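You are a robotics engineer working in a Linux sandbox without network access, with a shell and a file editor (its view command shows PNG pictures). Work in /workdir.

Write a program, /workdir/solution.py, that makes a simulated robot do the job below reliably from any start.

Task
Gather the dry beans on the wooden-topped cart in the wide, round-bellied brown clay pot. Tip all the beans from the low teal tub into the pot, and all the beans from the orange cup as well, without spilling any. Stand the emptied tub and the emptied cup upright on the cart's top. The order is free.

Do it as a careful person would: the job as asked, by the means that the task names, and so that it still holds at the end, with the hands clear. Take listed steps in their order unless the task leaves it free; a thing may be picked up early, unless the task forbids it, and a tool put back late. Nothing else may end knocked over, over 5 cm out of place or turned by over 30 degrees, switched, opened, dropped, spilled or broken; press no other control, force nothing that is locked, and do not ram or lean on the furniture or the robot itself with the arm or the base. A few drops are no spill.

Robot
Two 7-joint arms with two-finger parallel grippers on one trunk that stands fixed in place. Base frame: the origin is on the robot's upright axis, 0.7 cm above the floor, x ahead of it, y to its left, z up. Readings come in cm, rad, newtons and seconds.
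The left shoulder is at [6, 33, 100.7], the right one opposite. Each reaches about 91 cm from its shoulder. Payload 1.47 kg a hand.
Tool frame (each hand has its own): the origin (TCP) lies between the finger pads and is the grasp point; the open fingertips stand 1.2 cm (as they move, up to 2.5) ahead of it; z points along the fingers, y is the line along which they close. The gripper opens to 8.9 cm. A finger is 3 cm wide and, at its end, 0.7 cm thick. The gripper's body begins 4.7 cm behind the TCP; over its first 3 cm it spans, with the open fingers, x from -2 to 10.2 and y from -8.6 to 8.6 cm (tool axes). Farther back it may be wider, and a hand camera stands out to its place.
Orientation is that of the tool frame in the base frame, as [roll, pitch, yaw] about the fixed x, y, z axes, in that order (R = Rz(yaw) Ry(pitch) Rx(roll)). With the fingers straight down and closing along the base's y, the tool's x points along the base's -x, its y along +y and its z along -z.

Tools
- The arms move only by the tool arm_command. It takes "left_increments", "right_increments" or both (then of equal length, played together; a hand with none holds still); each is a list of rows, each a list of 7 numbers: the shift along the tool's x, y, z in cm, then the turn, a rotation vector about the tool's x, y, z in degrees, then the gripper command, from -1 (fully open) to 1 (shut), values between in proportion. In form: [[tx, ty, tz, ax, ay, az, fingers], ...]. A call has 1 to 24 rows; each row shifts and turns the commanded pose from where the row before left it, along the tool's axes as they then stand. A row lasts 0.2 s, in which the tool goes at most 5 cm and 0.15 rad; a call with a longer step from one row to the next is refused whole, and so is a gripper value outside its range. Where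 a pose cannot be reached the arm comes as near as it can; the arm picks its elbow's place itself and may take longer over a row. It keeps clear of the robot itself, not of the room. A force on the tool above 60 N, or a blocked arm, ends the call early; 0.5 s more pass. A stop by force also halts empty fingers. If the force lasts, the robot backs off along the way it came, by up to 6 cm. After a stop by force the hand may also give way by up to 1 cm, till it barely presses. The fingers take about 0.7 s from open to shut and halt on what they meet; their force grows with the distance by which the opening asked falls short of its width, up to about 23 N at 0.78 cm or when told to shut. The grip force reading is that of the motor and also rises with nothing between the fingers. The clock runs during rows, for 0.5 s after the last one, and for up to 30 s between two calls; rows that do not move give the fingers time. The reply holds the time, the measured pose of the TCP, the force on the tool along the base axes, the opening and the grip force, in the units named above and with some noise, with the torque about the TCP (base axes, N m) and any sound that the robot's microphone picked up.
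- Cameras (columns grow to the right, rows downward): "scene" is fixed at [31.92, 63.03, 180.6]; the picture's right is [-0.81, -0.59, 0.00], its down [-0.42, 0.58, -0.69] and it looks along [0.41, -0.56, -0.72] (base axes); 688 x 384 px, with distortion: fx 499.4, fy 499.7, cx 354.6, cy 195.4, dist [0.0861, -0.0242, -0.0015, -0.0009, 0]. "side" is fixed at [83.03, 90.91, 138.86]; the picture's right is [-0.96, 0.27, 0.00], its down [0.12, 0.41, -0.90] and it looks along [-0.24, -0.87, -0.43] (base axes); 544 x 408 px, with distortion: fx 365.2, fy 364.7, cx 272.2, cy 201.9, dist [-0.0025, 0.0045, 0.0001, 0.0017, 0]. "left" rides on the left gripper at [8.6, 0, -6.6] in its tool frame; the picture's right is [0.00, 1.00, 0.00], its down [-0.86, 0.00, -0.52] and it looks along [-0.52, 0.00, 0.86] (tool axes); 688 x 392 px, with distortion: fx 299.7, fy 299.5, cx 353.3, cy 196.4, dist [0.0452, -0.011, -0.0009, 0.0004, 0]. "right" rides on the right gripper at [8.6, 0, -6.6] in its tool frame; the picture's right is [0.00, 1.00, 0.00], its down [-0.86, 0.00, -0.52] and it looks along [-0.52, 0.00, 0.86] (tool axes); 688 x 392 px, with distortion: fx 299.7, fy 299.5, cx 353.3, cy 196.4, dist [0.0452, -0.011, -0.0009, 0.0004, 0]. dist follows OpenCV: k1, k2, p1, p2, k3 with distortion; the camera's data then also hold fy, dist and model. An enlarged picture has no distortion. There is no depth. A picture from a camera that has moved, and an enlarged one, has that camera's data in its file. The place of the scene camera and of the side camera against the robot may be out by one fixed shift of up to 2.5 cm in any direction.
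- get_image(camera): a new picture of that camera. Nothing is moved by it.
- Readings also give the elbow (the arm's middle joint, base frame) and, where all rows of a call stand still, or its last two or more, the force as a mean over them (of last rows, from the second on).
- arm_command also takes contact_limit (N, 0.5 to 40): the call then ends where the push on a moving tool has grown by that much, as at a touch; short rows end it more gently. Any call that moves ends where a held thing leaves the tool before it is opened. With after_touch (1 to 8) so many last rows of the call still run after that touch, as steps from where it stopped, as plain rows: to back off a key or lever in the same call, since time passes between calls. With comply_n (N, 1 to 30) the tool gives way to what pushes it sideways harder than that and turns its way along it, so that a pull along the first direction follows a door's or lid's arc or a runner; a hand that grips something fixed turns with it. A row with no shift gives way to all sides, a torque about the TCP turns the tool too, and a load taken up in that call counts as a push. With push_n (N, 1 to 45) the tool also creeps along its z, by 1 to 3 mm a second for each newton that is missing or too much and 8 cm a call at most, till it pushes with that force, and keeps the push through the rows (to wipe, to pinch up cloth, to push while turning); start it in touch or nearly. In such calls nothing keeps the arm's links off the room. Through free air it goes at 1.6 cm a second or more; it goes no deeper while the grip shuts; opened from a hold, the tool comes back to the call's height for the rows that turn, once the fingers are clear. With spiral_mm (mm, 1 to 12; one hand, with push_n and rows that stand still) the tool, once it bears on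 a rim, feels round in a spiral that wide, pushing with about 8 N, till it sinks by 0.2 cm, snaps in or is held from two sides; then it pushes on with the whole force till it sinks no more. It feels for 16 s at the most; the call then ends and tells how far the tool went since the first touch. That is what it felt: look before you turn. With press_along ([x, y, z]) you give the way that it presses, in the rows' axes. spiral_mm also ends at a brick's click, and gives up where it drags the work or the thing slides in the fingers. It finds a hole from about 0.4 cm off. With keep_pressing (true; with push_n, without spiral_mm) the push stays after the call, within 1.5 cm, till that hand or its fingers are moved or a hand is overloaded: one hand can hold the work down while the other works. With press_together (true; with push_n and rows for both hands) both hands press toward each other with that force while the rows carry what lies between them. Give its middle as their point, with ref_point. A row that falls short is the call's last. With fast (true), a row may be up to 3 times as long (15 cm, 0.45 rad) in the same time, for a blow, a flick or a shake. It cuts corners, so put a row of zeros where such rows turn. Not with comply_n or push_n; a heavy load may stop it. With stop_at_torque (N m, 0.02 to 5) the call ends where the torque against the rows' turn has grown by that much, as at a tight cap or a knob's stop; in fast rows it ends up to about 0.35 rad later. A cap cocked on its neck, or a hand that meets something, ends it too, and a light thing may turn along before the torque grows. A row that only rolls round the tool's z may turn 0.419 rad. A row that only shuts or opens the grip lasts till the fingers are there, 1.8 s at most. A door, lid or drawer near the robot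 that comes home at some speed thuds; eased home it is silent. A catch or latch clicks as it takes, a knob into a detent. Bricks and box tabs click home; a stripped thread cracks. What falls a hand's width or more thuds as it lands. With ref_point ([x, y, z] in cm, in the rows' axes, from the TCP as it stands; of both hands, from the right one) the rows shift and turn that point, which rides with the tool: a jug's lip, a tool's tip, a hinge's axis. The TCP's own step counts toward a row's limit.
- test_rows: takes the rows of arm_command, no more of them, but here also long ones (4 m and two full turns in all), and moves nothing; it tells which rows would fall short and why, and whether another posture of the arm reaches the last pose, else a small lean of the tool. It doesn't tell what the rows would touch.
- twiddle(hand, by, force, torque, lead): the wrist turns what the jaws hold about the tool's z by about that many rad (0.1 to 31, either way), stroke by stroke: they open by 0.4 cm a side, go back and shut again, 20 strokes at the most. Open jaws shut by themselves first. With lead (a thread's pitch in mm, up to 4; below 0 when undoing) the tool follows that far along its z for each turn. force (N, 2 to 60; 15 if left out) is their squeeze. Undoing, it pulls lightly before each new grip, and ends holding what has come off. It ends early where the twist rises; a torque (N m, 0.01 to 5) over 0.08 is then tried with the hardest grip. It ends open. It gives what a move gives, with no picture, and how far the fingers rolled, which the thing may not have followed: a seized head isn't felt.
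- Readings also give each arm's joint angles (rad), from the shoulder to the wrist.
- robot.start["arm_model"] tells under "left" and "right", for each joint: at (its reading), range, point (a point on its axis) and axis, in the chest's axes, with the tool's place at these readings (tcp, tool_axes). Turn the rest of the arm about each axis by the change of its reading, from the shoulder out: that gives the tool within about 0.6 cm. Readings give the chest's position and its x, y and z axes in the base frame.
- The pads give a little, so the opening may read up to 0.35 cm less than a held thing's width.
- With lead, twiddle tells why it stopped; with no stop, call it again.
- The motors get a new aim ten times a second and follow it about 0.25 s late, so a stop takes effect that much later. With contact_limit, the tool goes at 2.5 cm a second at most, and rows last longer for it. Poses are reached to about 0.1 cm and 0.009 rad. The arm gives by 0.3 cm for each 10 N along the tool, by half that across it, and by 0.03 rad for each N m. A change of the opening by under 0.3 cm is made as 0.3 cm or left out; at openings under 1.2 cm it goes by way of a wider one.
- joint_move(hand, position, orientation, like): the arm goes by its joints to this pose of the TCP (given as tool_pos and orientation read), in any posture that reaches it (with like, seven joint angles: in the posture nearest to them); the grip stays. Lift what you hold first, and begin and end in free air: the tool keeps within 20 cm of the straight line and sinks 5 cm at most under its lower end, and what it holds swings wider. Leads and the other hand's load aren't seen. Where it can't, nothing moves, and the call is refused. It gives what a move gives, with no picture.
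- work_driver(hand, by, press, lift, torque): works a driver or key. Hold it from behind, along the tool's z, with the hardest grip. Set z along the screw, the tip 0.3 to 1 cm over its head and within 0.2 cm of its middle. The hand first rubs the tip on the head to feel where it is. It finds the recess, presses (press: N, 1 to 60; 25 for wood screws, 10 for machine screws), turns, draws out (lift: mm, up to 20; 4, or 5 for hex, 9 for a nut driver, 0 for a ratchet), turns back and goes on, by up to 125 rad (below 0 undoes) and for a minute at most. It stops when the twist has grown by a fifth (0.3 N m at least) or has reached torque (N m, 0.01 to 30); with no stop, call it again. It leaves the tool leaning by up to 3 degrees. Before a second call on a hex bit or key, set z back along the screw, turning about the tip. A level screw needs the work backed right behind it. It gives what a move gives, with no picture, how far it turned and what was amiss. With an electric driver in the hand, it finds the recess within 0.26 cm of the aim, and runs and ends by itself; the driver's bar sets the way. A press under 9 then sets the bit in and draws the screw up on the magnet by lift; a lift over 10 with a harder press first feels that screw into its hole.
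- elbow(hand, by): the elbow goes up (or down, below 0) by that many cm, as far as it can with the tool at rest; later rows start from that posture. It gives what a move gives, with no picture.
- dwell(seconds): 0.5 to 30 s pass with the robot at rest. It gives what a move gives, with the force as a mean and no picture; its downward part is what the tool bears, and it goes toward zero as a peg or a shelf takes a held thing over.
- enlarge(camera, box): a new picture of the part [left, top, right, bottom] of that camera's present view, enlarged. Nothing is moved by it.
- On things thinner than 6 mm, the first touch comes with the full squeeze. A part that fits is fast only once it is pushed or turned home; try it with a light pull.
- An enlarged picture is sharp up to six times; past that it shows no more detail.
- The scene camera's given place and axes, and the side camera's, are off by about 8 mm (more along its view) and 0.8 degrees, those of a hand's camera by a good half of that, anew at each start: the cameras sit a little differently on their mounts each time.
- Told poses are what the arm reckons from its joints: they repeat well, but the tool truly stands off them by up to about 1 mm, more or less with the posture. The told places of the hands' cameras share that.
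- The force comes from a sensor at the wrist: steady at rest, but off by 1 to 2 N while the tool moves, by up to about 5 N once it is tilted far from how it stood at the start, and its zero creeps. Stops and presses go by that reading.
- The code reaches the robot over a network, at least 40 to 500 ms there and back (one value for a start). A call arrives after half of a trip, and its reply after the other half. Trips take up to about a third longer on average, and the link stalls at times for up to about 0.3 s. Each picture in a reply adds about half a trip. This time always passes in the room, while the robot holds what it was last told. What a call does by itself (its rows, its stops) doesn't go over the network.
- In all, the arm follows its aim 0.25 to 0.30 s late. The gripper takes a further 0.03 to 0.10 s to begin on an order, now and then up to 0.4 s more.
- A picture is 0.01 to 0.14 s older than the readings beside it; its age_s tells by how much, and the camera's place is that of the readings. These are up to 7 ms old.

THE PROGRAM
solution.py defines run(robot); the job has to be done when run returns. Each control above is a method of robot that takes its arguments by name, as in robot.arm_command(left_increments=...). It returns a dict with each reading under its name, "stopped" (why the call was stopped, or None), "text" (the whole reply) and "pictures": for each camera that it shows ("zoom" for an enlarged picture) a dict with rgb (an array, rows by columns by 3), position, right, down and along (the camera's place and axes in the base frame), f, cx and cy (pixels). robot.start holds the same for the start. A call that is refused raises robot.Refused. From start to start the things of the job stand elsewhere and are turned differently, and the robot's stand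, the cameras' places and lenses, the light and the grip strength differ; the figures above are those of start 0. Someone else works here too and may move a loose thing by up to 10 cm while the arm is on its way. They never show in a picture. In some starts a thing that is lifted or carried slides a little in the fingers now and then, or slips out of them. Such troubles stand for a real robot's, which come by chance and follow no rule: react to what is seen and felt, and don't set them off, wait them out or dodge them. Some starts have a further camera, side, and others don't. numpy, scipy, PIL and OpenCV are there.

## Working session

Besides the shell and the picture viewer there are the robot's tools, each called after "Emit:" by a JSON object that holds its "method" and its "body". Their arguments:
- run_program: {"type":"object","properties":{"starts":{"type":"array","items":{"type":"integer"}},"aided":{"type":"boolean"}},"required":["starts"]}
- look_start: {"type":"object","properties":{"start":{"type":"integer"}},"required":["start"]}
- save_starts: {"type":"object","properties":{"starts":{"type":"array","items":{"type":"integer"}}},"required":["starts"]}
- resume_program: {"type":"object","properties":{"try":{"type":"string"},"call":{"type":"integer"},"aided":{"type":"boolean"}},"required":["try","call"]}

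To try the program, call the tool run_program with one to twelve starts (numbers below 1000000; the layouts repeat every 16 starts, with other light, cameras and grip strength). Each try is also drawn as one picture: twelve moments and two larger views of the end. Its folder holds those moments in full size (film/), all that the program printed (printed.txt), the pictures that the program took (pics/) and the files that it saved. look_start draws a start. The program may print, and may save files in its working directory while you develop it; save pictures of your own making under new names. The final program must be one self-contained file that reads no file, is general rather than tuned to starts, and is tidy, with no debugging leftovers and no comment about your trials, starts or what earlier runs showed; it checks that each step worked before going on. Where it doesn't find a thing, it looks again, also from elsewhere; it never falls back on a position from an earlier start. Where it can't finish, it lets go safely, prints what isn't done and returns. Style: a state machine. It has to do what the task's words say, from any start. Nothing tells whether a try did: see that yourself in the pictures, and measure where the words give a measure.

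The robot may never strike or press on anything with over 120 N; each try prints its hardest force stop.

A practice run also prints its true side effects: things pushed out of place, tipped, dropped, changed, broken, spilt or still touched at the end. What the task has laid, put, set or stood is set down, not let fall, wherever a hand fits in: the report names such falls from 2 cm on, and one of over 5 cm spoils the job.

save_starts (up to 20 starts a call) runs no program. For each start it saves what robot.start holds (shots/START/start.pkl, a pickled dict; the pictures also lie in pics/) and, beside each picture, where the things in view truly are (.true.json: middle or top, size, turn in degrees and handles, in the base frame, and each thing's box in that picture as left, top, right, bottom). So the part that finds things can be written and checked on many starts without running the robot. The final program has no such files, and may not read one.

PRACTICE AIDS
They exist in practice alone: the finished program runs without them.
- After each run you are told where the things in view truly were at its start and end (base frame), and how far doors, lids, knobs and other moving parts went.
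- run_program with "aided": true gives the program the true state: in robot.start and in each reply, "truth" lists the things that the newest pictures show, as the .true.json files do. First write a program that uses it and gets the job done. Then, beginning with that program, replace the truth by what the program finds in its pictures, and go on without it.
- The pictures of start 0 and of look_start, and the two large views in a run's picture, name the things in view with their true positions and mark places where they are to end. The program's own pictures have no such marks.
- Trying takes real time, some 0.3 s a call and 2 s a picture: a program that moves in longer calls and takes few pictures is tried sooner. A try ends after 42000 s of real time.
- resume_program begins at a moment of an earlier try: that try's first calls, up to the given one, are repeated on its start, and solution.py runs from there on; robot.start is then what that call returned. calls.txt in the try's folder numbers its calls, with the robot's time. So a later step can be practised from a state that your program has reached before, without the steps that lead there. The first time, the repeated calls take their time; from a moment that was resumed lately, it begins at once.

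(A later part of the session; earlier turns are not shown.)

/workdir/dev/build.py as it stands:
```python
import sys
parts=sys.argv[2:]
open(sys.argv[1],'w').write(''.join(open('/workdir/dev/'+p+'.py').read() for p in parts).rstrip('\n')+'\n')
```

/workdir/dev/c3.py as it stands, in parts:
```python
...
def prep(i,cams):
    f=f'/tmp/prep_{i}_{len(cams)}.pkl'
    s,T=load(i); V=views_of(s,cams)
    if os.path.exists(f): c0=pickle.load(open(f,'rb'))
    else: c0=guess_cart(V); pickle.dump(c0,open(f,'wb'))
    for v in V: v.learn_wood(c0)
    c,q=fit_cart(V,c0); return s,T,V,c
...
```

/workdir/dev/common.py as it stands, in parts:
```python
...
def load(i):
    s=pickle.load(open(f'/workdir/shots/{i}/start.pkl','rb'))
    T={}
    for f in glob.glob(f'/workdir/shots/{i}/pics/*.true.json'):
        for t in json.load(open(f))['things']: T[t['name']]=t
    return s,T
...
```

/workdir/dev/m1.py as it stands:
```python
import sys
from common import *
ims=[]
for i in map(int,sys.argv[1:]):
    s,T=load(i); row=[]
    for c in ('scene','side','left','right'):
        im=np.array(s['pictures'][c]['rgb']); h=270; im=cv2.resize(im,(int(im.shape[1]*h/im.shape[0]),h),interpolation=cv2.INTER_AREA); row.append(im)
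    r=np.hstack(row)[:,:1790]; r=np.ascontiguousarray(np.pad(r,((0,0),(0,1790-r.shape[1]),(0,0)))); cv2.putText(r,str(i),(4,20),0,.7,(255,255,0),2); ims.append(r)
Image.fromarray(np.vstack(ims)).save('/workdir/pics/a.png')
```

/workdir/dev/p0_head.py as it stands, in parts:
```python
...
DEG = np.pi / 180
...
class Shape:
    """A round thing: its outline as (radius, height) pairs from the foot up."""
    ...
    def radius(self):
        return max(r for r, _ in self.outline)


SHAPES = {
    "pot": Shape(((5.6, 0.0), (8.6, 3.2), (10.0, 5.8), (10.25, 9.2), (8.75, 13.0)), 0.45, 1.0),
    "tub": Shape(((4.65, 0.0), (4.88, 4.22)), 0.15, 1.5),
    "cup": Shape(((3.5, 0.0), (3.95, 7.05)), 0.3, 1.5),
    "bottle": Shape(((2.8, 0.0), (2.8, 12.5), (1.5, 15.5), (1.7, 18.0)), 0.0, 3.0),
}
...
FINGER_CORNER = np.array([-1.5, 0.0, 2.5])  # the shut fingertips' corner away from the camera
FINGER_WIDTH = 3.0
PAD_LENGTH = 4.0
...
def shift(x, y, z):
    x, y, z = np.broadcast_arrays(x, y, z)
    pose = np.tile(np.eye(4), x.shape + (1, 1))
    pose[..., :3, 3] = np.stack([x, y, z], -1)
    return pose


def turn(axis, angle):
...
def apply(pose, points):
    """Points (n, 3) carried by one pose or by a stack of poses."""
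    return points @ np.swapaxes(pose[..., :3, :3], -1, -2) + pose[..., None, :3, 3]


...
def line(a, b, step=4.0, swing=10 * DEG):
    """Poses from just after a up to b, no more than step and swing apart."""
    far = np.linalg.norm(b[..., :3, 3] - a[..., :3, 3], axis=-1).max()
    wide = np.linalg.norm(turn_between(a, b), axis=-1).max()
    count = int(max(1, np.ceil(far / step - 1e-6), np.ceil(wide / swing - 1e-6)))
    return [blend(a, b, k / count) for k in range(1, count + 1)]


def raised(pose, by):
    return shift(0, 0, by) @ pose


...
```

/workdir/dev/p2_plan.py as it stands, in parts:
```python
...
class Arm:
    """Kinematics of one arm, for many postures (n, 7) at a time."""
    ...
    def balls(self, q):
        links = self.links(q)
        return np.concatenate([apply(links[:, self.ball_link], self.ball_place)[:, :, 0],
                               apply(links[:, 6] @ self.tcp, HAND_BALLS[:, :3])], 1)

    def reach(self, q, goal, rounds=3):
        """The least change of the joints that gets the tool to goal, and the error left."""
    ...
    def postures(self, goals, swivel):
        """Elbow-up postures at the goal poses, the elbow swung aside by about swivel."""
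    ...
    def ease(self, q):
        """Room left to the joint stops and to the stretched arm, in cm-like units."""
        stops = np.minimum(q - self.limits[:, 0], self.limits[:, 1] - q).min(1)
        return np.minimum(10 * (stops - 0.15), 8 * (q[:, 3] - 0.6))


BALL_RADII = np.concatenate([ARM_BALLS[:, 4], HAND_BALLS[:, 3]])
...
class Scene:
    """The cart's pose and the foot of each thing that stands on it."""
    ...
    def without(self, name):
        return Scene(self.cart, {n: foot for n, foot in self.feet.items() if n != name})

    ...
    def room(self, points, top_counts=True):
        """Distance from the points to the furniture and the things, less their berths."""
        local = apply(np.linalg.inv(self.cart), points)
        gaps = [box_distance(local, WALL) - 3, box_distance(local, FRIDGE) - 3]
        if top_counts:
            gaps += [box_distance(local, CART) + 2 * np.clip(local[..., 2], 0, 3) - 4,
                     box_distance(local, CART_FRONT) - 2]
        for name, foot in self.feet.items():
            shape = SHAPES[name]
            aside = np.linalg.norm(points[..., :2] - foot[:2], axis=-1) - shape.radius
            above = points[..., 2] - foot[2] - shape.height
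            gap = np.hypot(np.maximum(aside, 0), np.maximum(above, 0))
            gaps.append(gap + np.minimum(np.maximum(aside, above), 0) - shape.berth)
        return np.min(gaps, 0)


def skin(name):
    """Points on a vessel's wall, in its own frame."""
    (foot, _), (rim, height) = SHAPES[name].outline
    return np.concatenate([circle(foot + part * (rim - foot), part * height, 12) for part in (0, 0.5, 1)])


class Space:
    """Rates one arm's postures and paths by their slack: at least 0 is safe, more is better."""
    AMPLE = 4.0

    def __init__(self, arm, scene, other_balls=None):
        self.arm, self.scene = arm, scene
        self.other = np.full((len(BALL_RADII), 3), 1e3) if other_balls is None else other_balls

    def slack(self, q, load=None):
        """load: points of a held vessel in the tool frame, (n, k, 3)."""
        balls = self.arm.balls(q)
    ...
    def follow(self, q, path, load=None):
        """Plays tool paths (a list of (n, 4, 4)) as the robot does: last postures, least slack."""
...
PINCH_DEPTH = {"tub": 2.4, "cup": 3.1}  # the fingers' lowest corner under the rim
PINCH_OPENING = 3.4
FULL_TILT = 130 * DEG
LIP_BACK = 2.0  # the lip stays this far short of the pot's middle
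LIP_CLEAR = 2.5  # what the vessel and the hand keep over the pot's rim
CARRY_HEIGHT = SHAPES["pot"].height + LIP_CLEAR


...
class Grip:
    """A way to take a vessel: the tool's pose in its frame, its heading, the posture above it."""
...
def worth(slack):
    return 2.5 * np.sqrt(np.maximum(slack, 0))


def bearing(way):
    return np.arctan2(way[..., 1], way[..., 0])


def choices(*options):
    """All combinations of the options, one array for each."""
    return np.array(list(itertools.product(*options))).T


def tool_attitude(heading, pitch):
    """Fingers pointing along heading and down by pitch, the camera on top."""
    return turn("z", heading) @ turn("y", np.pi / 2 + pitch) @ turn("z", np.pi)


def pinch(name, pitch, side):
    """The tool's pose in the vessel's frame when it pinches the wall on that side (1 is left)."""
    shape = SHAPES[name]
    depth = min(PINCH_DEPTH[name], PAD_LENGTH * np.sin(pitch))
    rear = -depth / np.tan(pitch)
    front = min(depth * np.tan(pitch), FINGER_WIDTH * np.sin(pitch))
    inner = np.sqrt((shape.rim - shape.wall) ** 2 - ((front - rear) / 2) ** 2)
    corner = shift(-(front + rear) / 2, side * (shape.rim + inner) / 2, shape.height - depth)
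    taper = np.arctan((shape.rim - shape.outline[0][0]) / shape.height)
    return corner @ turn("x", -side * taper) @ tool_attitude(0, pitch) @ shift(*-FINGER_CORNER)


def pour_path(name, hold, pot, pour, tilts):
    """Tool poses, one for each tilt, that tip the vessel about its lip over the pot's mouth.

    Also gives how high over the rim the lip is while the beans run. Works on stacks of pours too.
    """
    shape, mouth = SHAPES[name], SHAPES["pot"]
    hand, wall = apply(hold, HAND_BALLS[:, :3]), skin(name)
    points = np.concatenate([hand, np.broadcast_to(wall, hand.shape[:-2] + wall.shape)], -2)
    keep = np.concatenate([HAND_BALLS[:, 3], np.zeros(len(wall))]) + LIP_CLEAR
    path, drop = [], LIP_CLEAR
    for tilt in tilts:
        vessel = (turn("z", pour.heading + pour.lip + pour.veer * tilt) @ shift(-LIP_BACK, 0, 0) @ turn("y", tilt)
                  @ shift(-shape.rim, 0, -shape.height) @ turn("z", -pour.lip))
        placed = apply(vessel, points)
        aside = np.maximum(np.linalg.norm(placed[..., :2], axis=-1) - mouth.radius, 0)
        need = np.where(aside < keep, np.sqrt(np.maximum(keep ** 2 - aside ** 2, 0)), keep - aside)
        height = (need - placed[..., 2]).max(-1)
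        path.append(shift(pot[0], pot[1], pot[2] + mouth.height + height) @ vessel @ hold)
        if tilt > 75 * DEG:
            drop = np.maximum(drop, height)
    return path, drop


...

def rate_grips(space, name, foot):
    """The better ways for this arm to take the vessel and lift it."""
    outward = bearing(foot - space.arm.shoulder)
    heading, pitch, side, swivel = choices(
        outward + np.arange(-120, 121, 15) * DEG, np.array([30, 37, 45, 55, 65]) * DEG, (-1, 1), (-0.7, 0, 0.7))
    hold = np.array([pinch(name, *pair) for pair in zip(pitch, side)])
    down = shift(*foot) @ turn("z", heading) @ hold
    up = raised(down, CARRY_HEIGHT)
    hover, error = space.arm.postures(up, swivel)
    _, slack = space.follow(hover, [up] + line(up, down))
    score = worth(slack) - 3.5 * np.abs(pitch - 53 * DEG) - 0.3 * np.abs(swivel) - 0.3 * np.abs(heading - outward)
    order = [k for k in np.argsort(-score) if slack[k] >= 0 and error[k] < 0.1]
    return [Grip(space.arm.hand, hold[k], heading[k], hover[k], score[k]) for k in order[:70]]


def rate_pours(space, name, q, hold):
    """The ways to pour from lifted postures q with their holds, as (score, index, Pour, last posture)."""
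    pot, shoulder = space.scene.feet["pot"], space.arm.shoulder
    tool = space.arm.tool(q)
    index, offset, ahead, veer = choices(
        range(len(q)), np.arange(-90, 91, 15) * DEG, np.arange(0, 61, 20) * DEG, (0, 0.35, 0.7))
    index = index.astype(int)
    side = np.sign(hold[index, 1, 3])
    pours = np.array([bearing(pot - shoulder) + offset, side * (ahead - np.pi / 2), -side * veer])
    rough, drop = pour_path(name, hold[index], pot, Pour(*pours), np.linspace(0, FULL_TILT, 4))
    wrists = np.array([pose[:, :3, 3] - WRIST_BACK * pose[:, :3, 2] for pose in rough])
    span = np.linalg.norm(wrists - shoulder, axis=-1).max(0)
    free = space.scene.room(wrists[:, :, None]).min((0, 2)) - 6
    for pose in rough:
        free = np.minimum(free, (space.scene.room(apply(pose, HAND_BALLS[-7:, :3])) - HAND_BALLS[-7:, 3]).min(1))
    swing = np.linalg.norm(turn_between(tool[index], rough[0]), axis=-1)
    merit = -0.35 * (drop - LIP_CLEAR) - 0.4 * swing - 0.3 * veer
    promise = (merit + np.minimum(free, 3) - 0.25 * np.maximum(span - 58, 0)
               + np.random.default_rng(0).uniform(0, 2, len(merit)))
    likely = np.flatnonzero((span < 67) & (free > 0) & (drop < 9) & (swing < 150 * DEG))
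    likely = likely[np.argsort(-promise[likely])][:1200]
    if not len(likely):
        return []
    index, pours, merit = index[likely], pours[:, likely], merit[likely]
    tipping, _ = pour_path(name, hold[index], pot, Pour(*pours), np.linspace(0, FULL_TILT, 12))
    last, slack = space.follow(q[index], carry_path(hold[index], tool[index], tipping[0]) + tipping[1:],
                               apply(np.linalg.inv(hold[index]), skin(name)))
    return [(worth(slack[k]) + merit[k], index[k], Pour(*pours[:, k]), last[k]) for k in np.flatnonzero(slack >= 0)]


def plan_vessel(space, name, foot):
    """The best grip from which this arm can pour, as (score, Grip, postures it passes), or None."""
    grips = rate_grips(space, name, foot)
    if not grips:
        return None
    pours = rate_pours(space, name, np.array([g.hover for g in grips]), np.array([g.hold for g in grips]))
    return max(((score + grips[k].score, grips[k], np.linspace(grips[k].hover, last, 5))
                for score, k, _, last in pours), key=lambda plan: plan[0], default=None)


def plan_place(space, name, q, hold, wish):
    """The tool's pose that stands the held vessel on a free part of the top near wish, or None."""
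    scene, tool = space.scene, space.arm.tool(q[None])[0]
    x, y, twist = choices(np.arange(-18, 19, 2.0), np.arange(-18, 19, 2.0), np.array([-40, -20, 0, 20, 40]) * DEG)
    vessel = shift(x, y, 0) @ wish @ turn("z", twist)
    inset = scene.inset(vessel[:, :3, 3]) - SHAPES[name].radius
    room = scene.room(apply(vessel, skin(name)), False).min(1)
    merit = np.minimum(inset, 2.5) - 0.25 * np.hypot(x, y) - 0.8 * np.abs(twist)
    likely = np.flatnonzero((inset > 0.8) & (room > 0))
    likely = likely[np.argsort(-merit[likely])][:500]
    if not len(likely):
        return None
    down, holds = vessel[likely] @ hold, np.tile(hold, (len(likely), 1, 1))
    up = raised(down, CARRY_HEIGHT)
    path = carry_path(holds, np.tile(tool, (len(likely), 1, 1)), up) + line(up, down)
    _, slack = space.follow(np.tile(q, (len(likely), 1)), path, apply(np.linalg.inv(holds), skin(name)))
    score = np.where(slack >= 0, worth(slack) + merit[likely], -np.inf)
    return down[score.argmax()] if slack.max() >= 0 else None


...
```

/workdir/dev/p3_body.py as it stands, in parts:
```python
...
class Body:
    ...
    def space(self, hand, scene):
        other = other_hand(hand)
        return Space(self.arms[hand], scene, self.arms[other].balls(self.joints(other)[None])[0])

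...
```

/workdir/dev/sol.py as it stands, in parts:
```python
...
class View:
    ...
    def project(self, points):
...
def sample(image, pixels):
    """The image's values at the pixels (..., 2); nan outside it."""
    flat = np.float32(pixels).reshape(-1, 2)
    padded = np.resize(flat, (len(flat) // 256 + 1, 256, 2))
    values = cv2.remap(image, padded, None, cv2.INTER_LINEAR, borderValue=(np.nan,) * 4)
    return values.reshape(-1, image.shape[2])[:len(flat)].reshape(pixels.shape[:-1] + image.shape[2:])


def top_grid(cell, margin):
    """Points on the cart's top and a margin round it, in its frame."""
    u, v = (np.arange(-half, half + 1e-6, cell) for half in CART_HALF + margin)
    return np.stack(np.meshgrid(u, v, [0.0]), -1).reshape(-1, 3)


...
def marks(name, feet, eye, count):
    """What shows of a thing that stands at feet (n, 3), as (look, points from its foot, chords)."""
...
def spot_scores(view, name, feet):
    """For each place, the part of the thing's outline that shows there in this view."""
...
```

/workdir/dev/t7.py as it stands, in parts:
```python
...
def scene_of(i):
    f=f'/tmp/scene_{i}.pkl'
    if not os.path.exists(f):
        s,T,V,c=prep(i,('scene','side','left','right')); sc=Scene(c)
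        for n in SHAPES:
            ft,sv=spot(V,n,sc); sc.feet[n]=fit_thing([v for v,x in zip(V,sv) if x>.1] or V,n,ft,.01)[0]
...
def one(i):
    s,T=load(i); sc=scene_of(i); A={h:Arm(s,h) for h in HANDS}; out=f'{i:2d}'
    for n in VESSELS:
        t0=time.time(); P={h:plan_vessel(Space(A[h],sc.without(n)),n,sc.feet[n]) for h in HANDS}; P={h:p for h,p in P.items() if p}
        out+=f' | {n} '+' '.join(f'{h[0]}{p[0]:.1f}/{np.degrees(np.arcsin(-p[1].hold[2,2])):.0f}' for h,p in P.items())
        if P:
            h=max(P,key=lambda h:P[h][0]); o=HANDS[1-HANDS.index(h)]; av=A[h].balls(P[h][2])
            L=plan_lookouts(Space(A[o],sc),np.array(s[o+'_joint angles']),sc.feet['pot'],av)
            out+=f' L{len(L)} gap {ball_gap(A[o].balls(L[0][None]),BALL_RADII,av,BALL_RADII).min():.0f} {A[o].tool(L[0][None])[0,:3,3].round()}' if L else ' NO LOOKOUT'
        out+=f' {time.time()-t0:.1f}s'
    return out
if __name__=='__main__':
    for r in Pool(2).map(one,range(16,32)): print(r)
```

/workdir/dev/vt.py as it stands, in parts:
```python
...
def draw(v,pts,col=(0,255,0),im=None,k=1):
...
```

```bash
cd /workdir/dev; cat > t8.py <<'E'
from t7 import *
def parts(sp,q):
    b=sp.arm.balls(q); sc=sp.scene; o={'ease':sp.arm.ease(q)}
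    o['room']=(Scene(sc.cart).room(b)-BALL_RADII).min(1)
    for n,f in sc.feet.items():
        o[n]=(Scene(raised(sc.cart,-500),{n:f}).room(b)-BALL_RADII).min(1)
    return o
for i in map(int,sys.argv[1:]):
    s,T=load(i); sc=scene_of(i); print(i,sc.cart[:3,3],{n:f for n,f in sc.feet.items()})
    arm=Arm(s,'right'); sp=Space(arm,sc.without('tub')); foot=sc.feet['tub']; outward=bearing(foot-arm.shoulder)
    heading,pitch,side,swivel=choices(outward+np.arange(-60,61,5)*DEG,np.array([22,26,30,33,37,41,45,50])*DEG,(-1,1),(-1.4,-.7,0,.7,1.4))
    hold=np.array([pinch('tub',*p) for p in zip(pitch,side)]); down=shift(*foot)@turn('z',heading)@hold
    q,e=arm.postures(raised(down,CARRY_HEIGHT),swivel); a=parts(sp,q); q2=q
    for g in line(raised(down,CARRY_HEIGHT),down): q2,e2=arm.reach(q2,g)
    b=parts(sp,q2); m=np.min([*a.values(),*b.values()],0); m[(e>.1)|(e2>.1)]=-99
    for k in np.argsort(-m)[:8]: print(np.degrees([heading[k]-outward,pitch[k]]).round(),side[k],swivel[k],round(m[k],1),'up',{n:round(float(v[k]),1) for n,v in a.items() if v[k]<2},'down',{n:round(float(v[k]),1) for n,v in b.items() if v[k]<2},q2[k,3].round(2))
E
python3 t8.py 23 24 26 27; python3 m1.py 7 24
```

```text
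23 [82.29 -2.79 86.19] {'pot': array([ 78.95, -13.69,  86.21]), 'tub': array([ 88.17, -32.11,  86.2 ]), 'cup': array([66.97, 19.02, 86.2 ]), 'bottle': array([ 71.6 , -39.76,  86.2 ])}
[-40.  45.] -1.0 -0.7 -0.3 up {} down {'pot': -0.0, 'bottle': -0.3} 1.27
[-40.  45.] -1.0 -1.4 -0.3 up {} down {'pot': -0.0, 'bottle': -0.3} 1.25
[-40.  45.] -1.0 0.0 -0.3 up {} down {'pot': -0.0, 'bottle': -0.3} 1.26
[-40.  45.] -1.0 1.4 -0.3 up {} down {'pot': -0.0, 'bottle': -0.3} 1.19
[-40.  45.] -1.0 0.7 -0.3 up {} down {'pot': -0.0, 'bottle': -0.3} 1.21
[-45.  50.] -1.0 -0.7 -0.4 up {'ease': 1.4} down {'pot': -0.2, 'bottle': -0.4} 1.15
[-45.  50.] -1.0 0.0 -0.4 up {'ease': 1.3} down {'pot': -0.2, 'bottle': -0.4} 1.14
[-45.  50.] -1.0 -1.4 -0.4 up {'ease': 1.2} down {'pot': -0.2, 'bottle': -0.4} 1.13
24 [ 76.52 -13.03  86.85] {'pot': array([68.2 ,  3.26, 86.86]), 'tub': array([ 91.79, -34.67,  86.86]), 'cup': array([87.26, 27.33, 86.86]), 'bottle': array([ 69.35, -37.88,  86.85])}
[-50.  22.] -1.0 0.7 1.4 up {'ease': 1.4} down {'bottle': 1.6} 0.93
[-50.  22.] -1.0 1.4 1.3 up {'ease': 1.3} down {'bottle': 1.6} 0.93
[-50.  22.] -1.0 0.0 1.1 up {'ease': 1.7} down {'bottle': 1.1} 0.98
[-50.  26.] -1.0 0.7 0.8 up {'ease': 0.8} down {'bottle': 0.9} 0.92
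[-50.  26.] -1.0 1.4 0.7 up {'ease': 0.7} down {'bottle': 0.9} 0.9
[-50.  22.] -1.0 -1.4 0.4 up {'ease': 1.9} down {'bottle': 0.4} 1.01
[-50.  26.] -1.0 0.0 0.3 up {'ease': 1.1} down {'bottle': 0.3} 0.96
[-50.  22.] -1.0 -0.7 0.3 up {'ease': 1.9} down {'bottle': 0.3} 1.02
26 [78.44 -3.6  86.55] {'pot': array([75.25,  0.48, 86.55]), 'tub': array([ 76.06, -34.17,  86.55]), 'cup': array([87.99, 21.38, 86.55]), 'bottle': array([ 61.31, -32.94,  86.55])}
[-55.  41.] 1.0 0.0 2.8 up {} down {} 1.22
[-55.  37.] 1.0 1.4 2.6 up {} down {} 1.2
[-55.  37.] 1.0 0.7 2.6 up {} down {} 1.22
[-55.  37.] 1.0 0.0 2.6 up {} down {} 1.25
[-55.  41.] 1.0 0.7 2.5 up {} down {} 1.18
[-55.  41.] 1.0 1.4 2.4 up {} down {} 1.17
[-50.  33.] 1.0 0.0 2.3 up {} down {} 1.38
[-50.  33.] 1.0 1.4 2.2 up {} down {} 1.33
27 [ 76.37 -13.76  85.28] {'pot': array([ 71.12, -17.74,  85.29]), 'tub': array([ 91.92, -27.53,  85.29]), 'cup': array([62.16,  6.5 , 85.29]), 'bottle': array([ 97.2 , -44.82,  85.29])}
[10. 22.] -1.0 1.4 2.1 up {} down {} 0.97
[10. 22.] -1.0 0.7 2.1 up {} down {} 1.01
[10. 26.] -1.0 1.4 2.0 up {} down {} 0.96
[10. 26.] -1.0 0.7 2.0 up {} down {} 1.0
[10. 30.] -1.0 1.4 1.9 up {'ease': 2.0} down {'bottle': 1.9} 0.94
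[10. 30.] -1.0 0.7 1.9 up {} down {'bottle': 1.9} 0.97
[ 5. 33.] -1.0 0.7 1.8 up {} down {'pot': 1.8} 1.0
[ 5. 33.] -1.0 1.4 1.8 up {} down {'pot': 1.8} 0.96
```

View /workdir/pics/a.png

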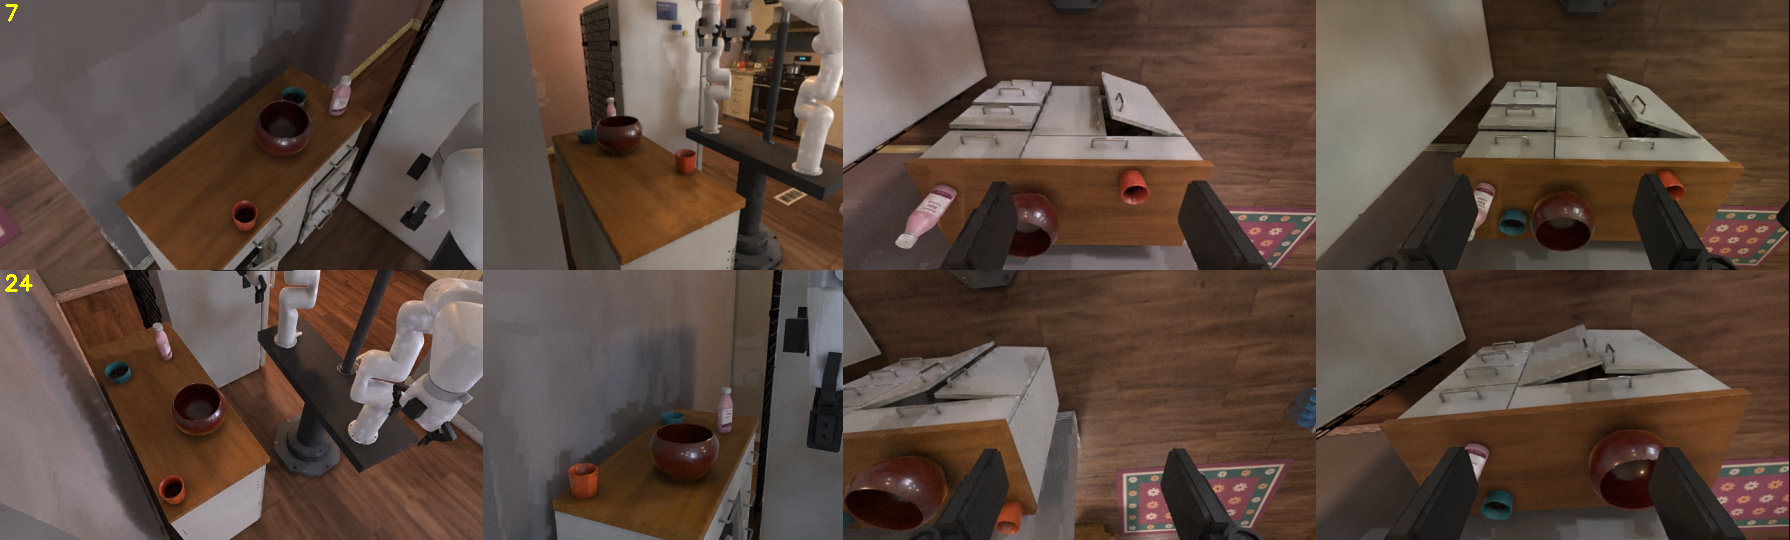

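```bash
cd /workdir/dev; python3 - <<'E'
s=open('p2_plan.py').read()
old=s[s.index("            aside = np.linalg.norm(points[..., :2] - foot[:2], axis=-1) - shape.radius"):s.index("        return np.min(gaps, 0)")]
new='''            far = np.hypot(points[..., 0] - foot[0], points[..., 1] - foot[1])
            for radius, height in shape.tiers:
                aside, above = far - radius, points[..., 2] - foot[2] - height
                gap = np.hypot(np.maximum(aside, 0), np.maximum(above, 0))
                gaps.append(gap + np.minimum(np.maximum(aside, above), 0) - shape.berth)
'''
s=s.replace(old,new)
s=s.replace('''def rate_grips(space, name, foot):
    """The better ways for this arm to take the vessel and lift it."""''','''def rate_grips(space, name, foot, step):
    """The better ways for this arm to take the vessel and lift it, from headings step apart."""''')
s=s.replace('''    heading, pitch, side, swivel = choices(
        outward + np.arange(-120, 121, 15) * DEG, np.array([30, 37, 45, 55, 65]) * DEG, (-1, 1), (-0.7, 0, 0.7))
''','''    heading, pitch, side, swivel = choices(
        outward + np.arange(-2.1, 2.1, step), np.array([24, 28, 33, 39, 46, 55, 65]) * DEG, (-1, 1), (-0.7, 0, 0.7))
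''').replace("for k in order[:70]]","for k in order[:120]]")
s=s.replace("def plan_vessel(space, name, foot):","def plan_vessel(space, name, foot, step):").replace("grips = rate_grips(space, name, foot)\n","grips = rate_grips(space, name, foot, step)\n")
s=s.replace("AMPLE = 4.0","AMPLE = 4.5")
open('p2_plan.py','w').write(s)
s=open('p0_head.py').read()
s=s.replace('''        return max(r for r, _ in self.outline)
''','''        return max(r for r, _ in self.outline)

    @property
    def tiers(self):
        """The outline from its widest part up: cylinders that together fill the thing."""
        return self.outline[np.argmax([r for r, _ in self.outline]):]
''')
s=s.replace("(10.25, 9.2), (8.75, 13.0)), 0.45, 1.0)","(10.25, 9.2), (9.7, 11.2), (8.75, 13.0)), 0.45, 0.8)")
s=s.replace("Shape(((2.8, 0.0), (2.8, 12.5), (1.5, 15.5), (1.7, 18.0)), 0.0, 3.0)","Shape(((2.8, 0.0), (2.9, 12.5), (2.2, 14.5), (1.7, 18.0)), 0.0, 2.0)")
open('p0_head.py','w').write(s)
E
python3 build.py sol.py p0_head p1_vision p2_plan; sed -i "s/n,sc.feet\[n\]) for h in HANDS}/n,sc.feet[n],.14) for h in HANDS}/; s/range(16,32)/map(int,sys.argv[1:])/" t7.py;  OMP_NUM_THREADS=1 python3 t7.py 7 8 23 24 39 40 55 56 26 27 21 28
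```

```text
 7 | tub  0.7s | cup r6.6/39 L76 gap 23 [ 40.  33. 132.] 3.6s
 8 | tub r4.4/24 L77 gap 17 [ 40.  34. 124.] 0.9s | cup l6.6/39 L85 gap 44 [ 40. -33. 125.] 2.4s
23 | tub r3.8/46 L74 gap 22 [ 33.  17. 132.] 0.9s | cup r6.6/46 L74 gap 16 [ 33.  21. 132.] 3.6s
24 | tub r4.5/24 L77 gap 16 [ 31.  28. 131.] 0.8s | cup l6.6/39 L85 gap 43 [ 30. -40. 127.] 2.3s
39 | tub r4.5/46 L74 gap 21 [ 33.  17. 132.] 1.4s | cup r6.8/46 L74 gap 16 [ 33.  17. 132.] 3.7s
40 | tub r4.3/24 L77 gap 16 [ 31.  28. 131.] 0.8s | cup l6.6/39 L84 gap 43 [ 30. -41. 133.] 2.3s
55 | tub  0.5s | cup r6.6/39 L75 gap 34 [ 31.  40. 127.] 3.0s
56 | tub r4.8/24 L77 gap 16 [ 31.  28. 131.] 1.1s | cup l6.5/39 L85 gap 44 [ 30. -40. 127.] 2.4s
26 | tub r6.2/33 L77 gap 33 [ 34.  20. 131.] 2.0s | cup l6.2/33 L13 gap 18 [ 41. -24. 124.] 2.4s
27 | tub r5.6/28 L72 gap 26 [ 39.  31. 125.] 2.2s | cup r6.9/55 L72 gap 19 [ 39.  31. 125.] 3.8s
21 | tub r7.1/46 L74 gap 42 [ 33.  17. 132.] 3.1s | cup  1.3s
28 | tub l6.3/28 L19 gap 16 [ 30. -25. 132.] 3.4s | cup l6.9/55 L19 gap 16 [ 45. -21. 130.] 3.6s
```

```bash
cd /workdir/dev; cat > t8.py <<'E'
from t7 import *
def parts(sp,q):
    b=sp.arm.balls(q); sc=sp.scene; o={'ease':sp.arm.ease(q)}
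    o['room']=(Scene(sc.cart).room(b)-BALL_RADII).min(1)
    for n,f in sc.feet.items():
        g=Scene(raised(sc.cart,-500),{n:f}).room(b)-BALL_RADII; o[n]=g.min(1)+0; o[n+'#']=g.argmin(1)+100.
    return o
for a in sys.argv[1:]:
    i,name,h=a.split(','); i=int(i)
    s,T=load(i); sc=scene_of(i); print(i,sc.cart[:3,3],{n:f[:2] for n,f in sc.feet.items()})
    arm=Arm(s,h); sp=Space(arm,sc.without(name)); foot=sc.feet[name]; outward=bearing(foot-arm.shoulder)
    heading,pitch,side,swivel=choices(outward+np.arange(-90,91,3)*DEG,np.array([24,30,37,45,50,55,60,65,70])*DEG,(-1,1),(-1.4,-.7,0,.7,1.4))
    hold=np.array([pinch(name,*p) for p in zip(pitch,side)]); down=shift(*foot)@turn('z',heading)@hold
    q2,e2=arm.postures(down,swivel); b=parts(sp,q2); q=q2
    for g in line(down,raised(down,CARRY_HEIGHT)): q,e=arm.reach(q,g)
    a=parts(sp,q); m=np.min([*b.values()],0); m[(e2>.1)]=-99
    f=lambda d,k:{n+str(int(d.get(n+'#',d['ease']*0+100)[k]-100)):round(float(v[k]),1) for n,v in d.items() if v[k]<2}
    for p in np.unique(pitch):
        k=np.argmax(np.where(pitch==p,m,-999)); print(np.degrees([heading[k]-outward,pitch[k]]).round(),side[k],swivel[k],round(m[k],1),'down',f(b,k),'up',f(a,k),e[k].round(1),q2[k,3].round(2))
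E
python3 t8.py 7,tub,right 8,tub,right 21,cup,left
```

```text
7 [82.81 -2.68 85.06] {'pot': array([ 79.68, -13.49]), 'tub': array([ 88.63, -32.2 ]), 'cup': array([68.03, 19.43]), 'bottle': array([ 73.12, -40.31])}
[-33.  24.] -1.0 0.7 -0.3 down {'pot33': 0.0, 'bottle30': -0.3} up {} 0.0 1.31
[-36.  30.] -1.0 -0.7 -0.3 down {'pot33': 0.3, 'bottle29': -0.3} up {} 0.0 1.4
[-36.  37.] -1.0 0.7 -0.2 down {'pot27': 1.1, 'bottle29': -0.2} up {} 0.0 1.27
[-48.  45.] -1.0 -0.7 -0.1 down {'pot27': 0.1, 'bottle29': -0.1} up {} 0.0 1.15
[-51.  50.] -1.0 0.0 0.0 down {'pot34': 0.1, 'bottle29': 0.0} up {'ease0': -0.7} 0.0 1.03
[-54.  55.] -1.0 0.0 0.2 down {'pot34': 0.2, 'bottle29': 0.2} up {'ease0': -2.0} 1.9 0.89
[-57.  60.] -1.0 0.0 0.3 down {'ease0': 0.5, 'pot34': 0.5, 'bottle29': 0.3} up {'ease0': -3.9, 'bottle29': 1.3} 4.1 0.67
[-36.  65.] -1.0 0.0 0.6 down {'ease0': 1.3, 'bottle31': 0.6} up {'ease0': -2.4} 2.9 0.76
[-90.  70.] -1.0 -1.4 -99.0 down {'ease0': -4.9, 'pot34': 0.2, 'bottle35': -2.6} up {'ease0': -4.9, 'bottle22': -1.1} 12.0 -0.01
8 [ 76.47 -13.72  86.74] {'pot': array([68.13,  2.93]), 'tub': array([ 91.87, -35.3 ]), 'cup': array([87.25, 26.97]), 'bottle': array([ 69.79, -38.26])}
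[-51.  24.] -1.0 0.0 2.8 down {} up {'ease0': 1.1} 0.0 0.95
[-51.  30.] -1.0 0.7 2.1 down {} up {'ease0': -0.9} 0.0 0.86
[-51.  37.] -1.0 0.7 1.5 down {'ease0': 1.5, 'bottle12': 1.5} up {'ease0': -4.0} 1.8 0.79
[-51.  45.] -1.0 0.0 0.5 down {'ease0': 0.6, 'bottle12': 0.5} up {'ease0': -1.8} 2.9 0.67
[-48.  50.] -1.0 0.0 -0.1 down {'ease0': -0.0, 'bottle12': -0.1} up {'ease0': 2.0} 5.1 0.6
[-39.  55.] -1.0 0.0 -1.3 down {'ease0': -0.2, 'bottle13': -1.3} up {'ease0': -5.4} 5.2 0.58
[-90.  60.] -1.0 -1.4 -99.0 down {'ease0': 0.1, 'room0': 1.1, 'bottle29': -1.6} up {'ease0': 0.1, 'bottle22': -3.0} 15.7 0.62
[-90.  65.] -1.0 -1.4 -99.0 down {'ease0': -0.5, 'bottle29': -1.8} up {'ease0': -0.5, 'bottle22': -2.7} 14.9 0.54
[-90.  70.] -1.0 -1.4 -99.0 down {'ease0': -1.2, 'bottle29': -2.1} up {'ease0': -1.2, 'bottle29': -2.7} 14.0 0.45
21 [ 70.64 -12.13  85.82] {'pot': array([ 77.53, -14.08]), 'tub': array([ 74.36, -38.6 ]), 'cup': array([83.88, 17.14]), 'bottle': array([ 60.07, -56.05])}
[-9. 24.] 1.0 -0.7 7.3 down {} up {} 0.0 1.53
[-36.  30.] -1.0 -1.4 7.0 down {} up {} 0.0 1.53
[-15.  37.] -1.0 -0.7 6.6 down {} up {} 0.0 1.55
[-21.  45.] -1.0 -1.4 6.2 down {} up {} 0.0 1.43
[-24.  50.] -1.0 0.0 6.0 down {} up {} 0.0 1.39
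[-21.  55.] -1.0 0.0 5.6 down {} up {} 0.0 1.3
[-24.  60.] -1.0 0.0 4.7 down {} up {'ease0': 0.5} 0.0 1.18
[-27.  65.] -1.0 0.0 3.5 down {} up {'ease0': -5.4} 3.1 1.03
[-30.  70.] -1.0 0.0 1.8 down {'ease0': 1.8} up {'ease0': -2.8} 3.5 0.83
```

```bash
cd /workdir/dev; python3 - <<'E'
s=open('p2_plan.py').read()
a=s.index("def rate_grips("); b=s.index("def rate_pours(")
s=s[:a]+'''def rate_grips(space, name, foot, step):
    """The better ways for this arm to take the vessel and lift it, from headings step apart."""
    outward = bearing(foot - space.arm.shoulder)
    heading, pitch, side, swivel, pull = choices(
        outward + np.arange(-1.9, 1.9, step), PITCHES, (-1, 1), (-0.7, 0, 0.7), (0, 7))
    hold = pinch(name, pitch, side)
    down = shift(*foot) @ turn("z", heading) @ hold
    clear = raised(down, CLEAR_HEIGHT)
    up = shift(-pull * np.cos(outward), -pull * np.sin(outward), CARRY_HEIGHT) @ down
    hover, error = space.arm.postures(up, swivel)
    _, slack = space.follow(hover, [up] + line(up, clear) + line(clear, down), held_skin(name, hold))
    score = (worth(slack) - 4 * np.abs(pitch - 53 * DEG) - 0.3 * np.abs(swivel) - 0.3 * np.abs(heading - outward)
             - 0.04 * pull)
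    order = np.argsort(-score)
    order = order[(slack[order] >= 0) & (error[order] < 0.1)]
    return [Grip(space.arm.hand, hold[k], heading[k], hover[k], score[k])
            for kind in PITCHES for k in order[pitch[order] == kind][:24]]


'''+s[b:]
a=s.index("def pinch("); b=s.index("def pour_path(")
s=s[:a]+'''def pinch(name, pitch, side):
    """The tool's pose in the vessel's frame when it pinches the wall on that side (1 is left)."""
    shape = SHAPES[name]
    depth = np.minimum(PINCH_DEPTH[name], PAD_LENGTH * np.sin(pitch))
    rear = -depth / np.tan(pitch)
    front = np.minimum(depth * np.tan(pitch), FINGER_WIDTH * np.sin(pitch))
    inner = np.sqrt((shape.rim - shape.wall) ** 2 - ((front - rear) / 2) ** 2)
    corner = shift(-(front + rear) / 2, side * (shape.rim + inner) / 2, shape.height - depth)
    taper = np.arctan((shape.rim - shape.outline[0][0]) / shape.height)
    return corner @ turn("x", -side * taper) @ tool_attitude(0, pitch) @ shift(*-FINGER_CORNER)


def held_skin(name, hold):
    """Points on the held vessel's wall, in the tool frame."""
    return apply(np.linalg.inv(hold), skin(name))


'''+s[b:]
s=s.replace("apply(np.linalg.inv(hold[index]), skin(name)))","held_skin(name, hold[index]))").replace("path, apply(np.linalg.inv(holds), skin(name)))","path, held_skin(name, holds))")
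s=s.replace('''CARRY_HEIGHT = SHAPES["pot"].height + LIP_CLEAR
''','''CLEAR_HEIGHT = 5.0  # lifted by this, the fingers are well over the rim
CARRY_HEIGHT = SHAPES["pot"].height + LIP_CLEAR
''').replace("PINCH_OPENING = 3.4\n","PINCH_OPENING = 3.4\nPITCHES = np.array([24, 30, 37, 45, 54, 63]) * DEG\n")
s=s.replace("merit = -0.35 * (drop - LIP_CLEAR) - 0.4 * swing - 0.3 * veer\n    promise = (merit + ","merit = -0.35 * (drop - LIP_CLEAR) - 0.4 * swing - 0.3 * veer\n    promise = (merit + ")
open('p2_plan.py','w').write(s)
s=open('p0_head.py').read()
s=s.replace("0.45, 0.8)","0.45, 0.6)").replace("(1.7, 18.0)), 0.0, 2.0)","(1.7, 18.0)), 0.0, 1.4)").replace("0.15, 1.5)","0.15, 1.0)").replace("0.3, 1.5)","0.3, 1.0)")
open('p0_head.py','w').write(s)
E
python3 build.py sol.py p0_head p1_vision p2_plan; OMP_NUM_THREADS=1 python3 t7.py 7 8 23 24 55 16 17 18 19 20 21 22 25 26 27 28 29 30 31 | sed 's/ L[0-9]* gap [^]]*]//g'
```

```text
 7 | tub r3.7/45 1.5s | cup l4.1/24 r6.6/45 4.8s
 8 | tub r4.0/24 2.1s | cup l6.5/37 3.9s
23 | tub r4.2/45 1.9s | cup l5.1/24 r6.9/45 5.5s
24 | tub r4.2/30 2.2s | cup l6.5/37 2.7s
55 | tub r3.4/45 1.0s | cup l4.2/24 r6.6/45 4.6s
16 | tub r6.9/30 2.8s | cup l6.4/37 3.0s
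17 | tub r7.1/45 3.3s | cup l6.7/54 r6.3/45 6.0s
18 | tub r7.0/45 3.3s | cup l6.5/45 r6.6/45 7.3s
19 | tub l5.5/37 r6.9/30 5.5s | cup l6.5/45 r6.6/45 6.3s
20 | tub r7.4/54 3.4s | cup l6.2/30 r7.3/54 7.3s
21 | tub r7.1/45 3.5s | cup l5.7/24 2.2s
22 | tub l6.2/45 r7.3/54 6.2s | cup l6.6/45 r6.7/45 6.9s
25 | tub r7.1/45 3.1s | cup l6.1/24 r6.8/45 4.9s
26 | tub r6.0/30 3.4s | cup l6.3/37 2.9s
27 | tub r6.1/37 2.8s | cup l6.2/37 r6.8/45 5.4s
28 | tub l6.5/37 r6.0/24 5.3s | cup l6.5/45 r6.0/24 5.0s
29 | tub r7.1/54 3.8s | cup r6.6/45 3.9s
30 | tub l5.2/37 r7.3/54 4.3s | cup l7.0/54 r7.0/54 5.9s
31 | tub r7.0/45 3.1s | cup l6.7/45 3.2s
```

```bash
cd /workdir/dev; cat > c4.py <<'E'
from t7 import *
def one(i):
    cv2.setNumThreads(1)
    s,T,V,c=prep(i,('scene','side','left','right')); sc=scene_of(i); o={}
    for n in SHAPES:
        feet=apply(sc.cart,top_grid(1.0,0.))
        for other,foot in sc.without(n).feet.items():
            feet=feet[np.linalg.norm((feet-foot)[:,:2],axis=1)>SHAPES[n].outline[0][0]+SHAPES[other].outline[0][0]]
        S=np.array([spot_scores(v,n,feet) for v in V]); d=np.linalg.norm((feet-sc.feet[n])[:,:2],axis=1); far=d>SHAPES[n].radius*2+3
        k=np.where(far,S.sum(0),-9).argmax(); t=np.where(d<2,S.sum(0),-9).argmax()
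        o[n]=np.r_[i,S[:,t].sum(),S[[0,2,3]][:,t].sum(),np.sort(S[:,t])[-2:],S[:,k].sum(),S[[0,2,3]][:,far].sum(0).max(),S[:,far].max(),S[:,t]]
    return o
if __name__=='__main__':
    O=Pool(2).map(one,range(76))
    print('i true true3 second best | false false3 false1 | views')
    for n in SHAPES:
        R=np.array([o[n] for o in O]); print(n); print(np.percentile(R,[0,5,50,95,100],axis=0)[:,1:]); print(R[R[:,2]<R[:,6]+.15])
E
OMP_NUM_THREADS=1 python3 c4.py 2>&1 | grep -v Warn
```

```text
i true true3 second best | false false3 false1 | views
pot
[[ 1.44  0.94  0.46  0.49 -0.16 -0.07  0.04  0.41  0.43 -0.01  0.16]
 [ 1.69  1.11  0.51  0.55 -0.1  -0.04  0.04  0.47  0.51  0.05  0.26]
 [ 2.37  1.69  0.68  0.75 -0.03  0.01  0.09  0.67  0.68  0.47  0.56]
 [ 2.78  2.07  0.79  0.84  0.07  0.08  0.17  0.8   0.84  0.76  0.8 ]
 [ 2.89  2.2   0.82  0.87  0.11  0.12  0.27  0.83  0.87  0.82  0.83]]
[]
tub
[[ 1.26  0.84  0.31  0.48 -0.26 -0.17  0.    0.2   0.17 -0.05  0.31]
 [ 1.56  0.97  0.41  0.72 -0.23 -0.14  0.    0.3   0.24 -0.    0.46]
 [ 2.21  1.61  0.69  0.87 -0.14 -0.1   0.01  0.56  0.57  0.17  0.79]
 [ 2.88  2.33  0.87  0.9  -0.01  0.    0.15  0.85  0.9   0.83  0.9 ]
 [ 3.18  2.38  0.9   0.9   0.03  0.    0.19  0.9   0.9   0.86  0.9 ]]
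[]
cup
[[1.07 0.59 0.32 0.52 0.03 0.03 0.12 0.48 0.22 0.   0.  ]
 [1.43 0.84 0.48 0.62 0.09 0.08 0.17 0.52 0.34 0.   0.  ]
 [2.37 1.77 0.66 0.75 0.24 0.21 0.26 0.7  0.66 0.6  0.5 ]
 [2.82 2.12 0.77 0.84 0.43 0.37 0.3  0.81 0.81 0.75 0.69]
 [2.88 2.18 0.79 0.85 0.52 0.45 0.37 0.85 0.84 0.76 0.83]]
[]
bottle
[[ 0.12  0.07  0.05  0.12 -0.03 -0.    0.11 -0.04 -0.1   0.   -0.01]
 [ 0.53  0.22  0.14  0.34  0.03  0.04  0.17  0.01 -0.07  0.    0.  ]
 [ 1.25  0.79  0.4   0.62  0.18  0.19  0.31  0.41  0.51  0.11  0.23]
 [ 1.71  1.31  0.63  0.8   0.45  0.35  0.5   0.75  0.75  0.44  0.62]
 [ 1.97  1.46  0.73  0.85  0.61  0.47  0.63  0.85  0.85  0.51  0.69]]
[[ 9.    1.02  0.34  0.34  0.68  0.22  0.27  0.27  0.    0.68  0.34  0.  ]
 [23.    0.54  0.23  0.23  0.31  0.27  0.19  0.36  0.23  0.31  0.    0.  ]
 [41.    0.65  0.07  0.11  0.58  0.03 -0.    0.15 -0.04  0.58  0.11  0.  ]
 [45.    0.92  0.27  0.27  0.65  0.41  0.33  0.5   0.27  0.65  0.    0.  ]
 [48.    0.51  0.1   0.11  0.41  0.06  0.07  0.23  0.11  0.41  0.   -0.01]
 [66.    0.35  0.14  0.16  0.21  0.03  0.01  0.11 -0.01  0.21  0.    0.16]]
```

```bash
cd /workdir/dev; cat > c5.py <<'E'
from t7 import *
from PIL import ImageDraw
W=Image.new('RGB',(1200,600),'white'); d=ImageDraw.Draw(W)
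for k in np.arange(-2,2.1,.25):
    for o in(0,600): d.line([o+400+k*300,0,o+400+k*300,600],fill='#ccc' if k else 'black') if -1.3<k<.6 else 0
    d.line([0,150-k*300,600,150-k*300],fill='#ccc' if k else 'black'); d.line([600,450-k*300,1200,450-k*300],fill='#ccc' if k else 'black')
ims=[]
for i in list(range(0,76,2))+[9,23,41,45]:
    s,T,V,c=prep(i,('scene','side','left','right')); sc=scene_of(i); f=sc.feet['bottle']
    for v in V:
        P=f+np.array([[x,y,z] for x,y in((0,0),(.8,.8),(-.8,.8),(.8,-.8),(-.8,-.8)) for z in np.arange(1,16,1.5)])
        Q=apply(c,np.array([[u,32,z] for u in np.arange(0,50,5) for z in(0,10,20)]+[[u,-20,-z] for u in np.arange(0,45,5) for z in (5,12)]))
        for X,col in((Q,'gray'),(P,'magenta')):
            for l,a,b in sample(v.tone,v.project(X))-v.wood:
                if np.isfinite(l): d.point([400+a*300,150-b*300],fill=col); d.point([1000+(b-a)*300,450-l*300],fill=col)
        if i in(9,23,41,45,48,66,16,32):
            u=v.project(f[None]+[0,0,9])[0]; ims.append(cv2.getRectSubPix(draw(v,marks('bottle',f[None],v.eye,14)[0][1][0]+f),(130,130),tuple(u.tolist())))
A=np.vstack([np.hstack(ims[k:k+8]) for k in range(0,32,8)]); Image.fromarray(np.vstack([np.array(W),cv2.resize(A,(1200,600))])).save('/workdir/pics/a.png')
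E
OMP_NUM_THREADS=1 python3 c5.py 2>&1 | grep -v Warn
```

```text
(no output)
```

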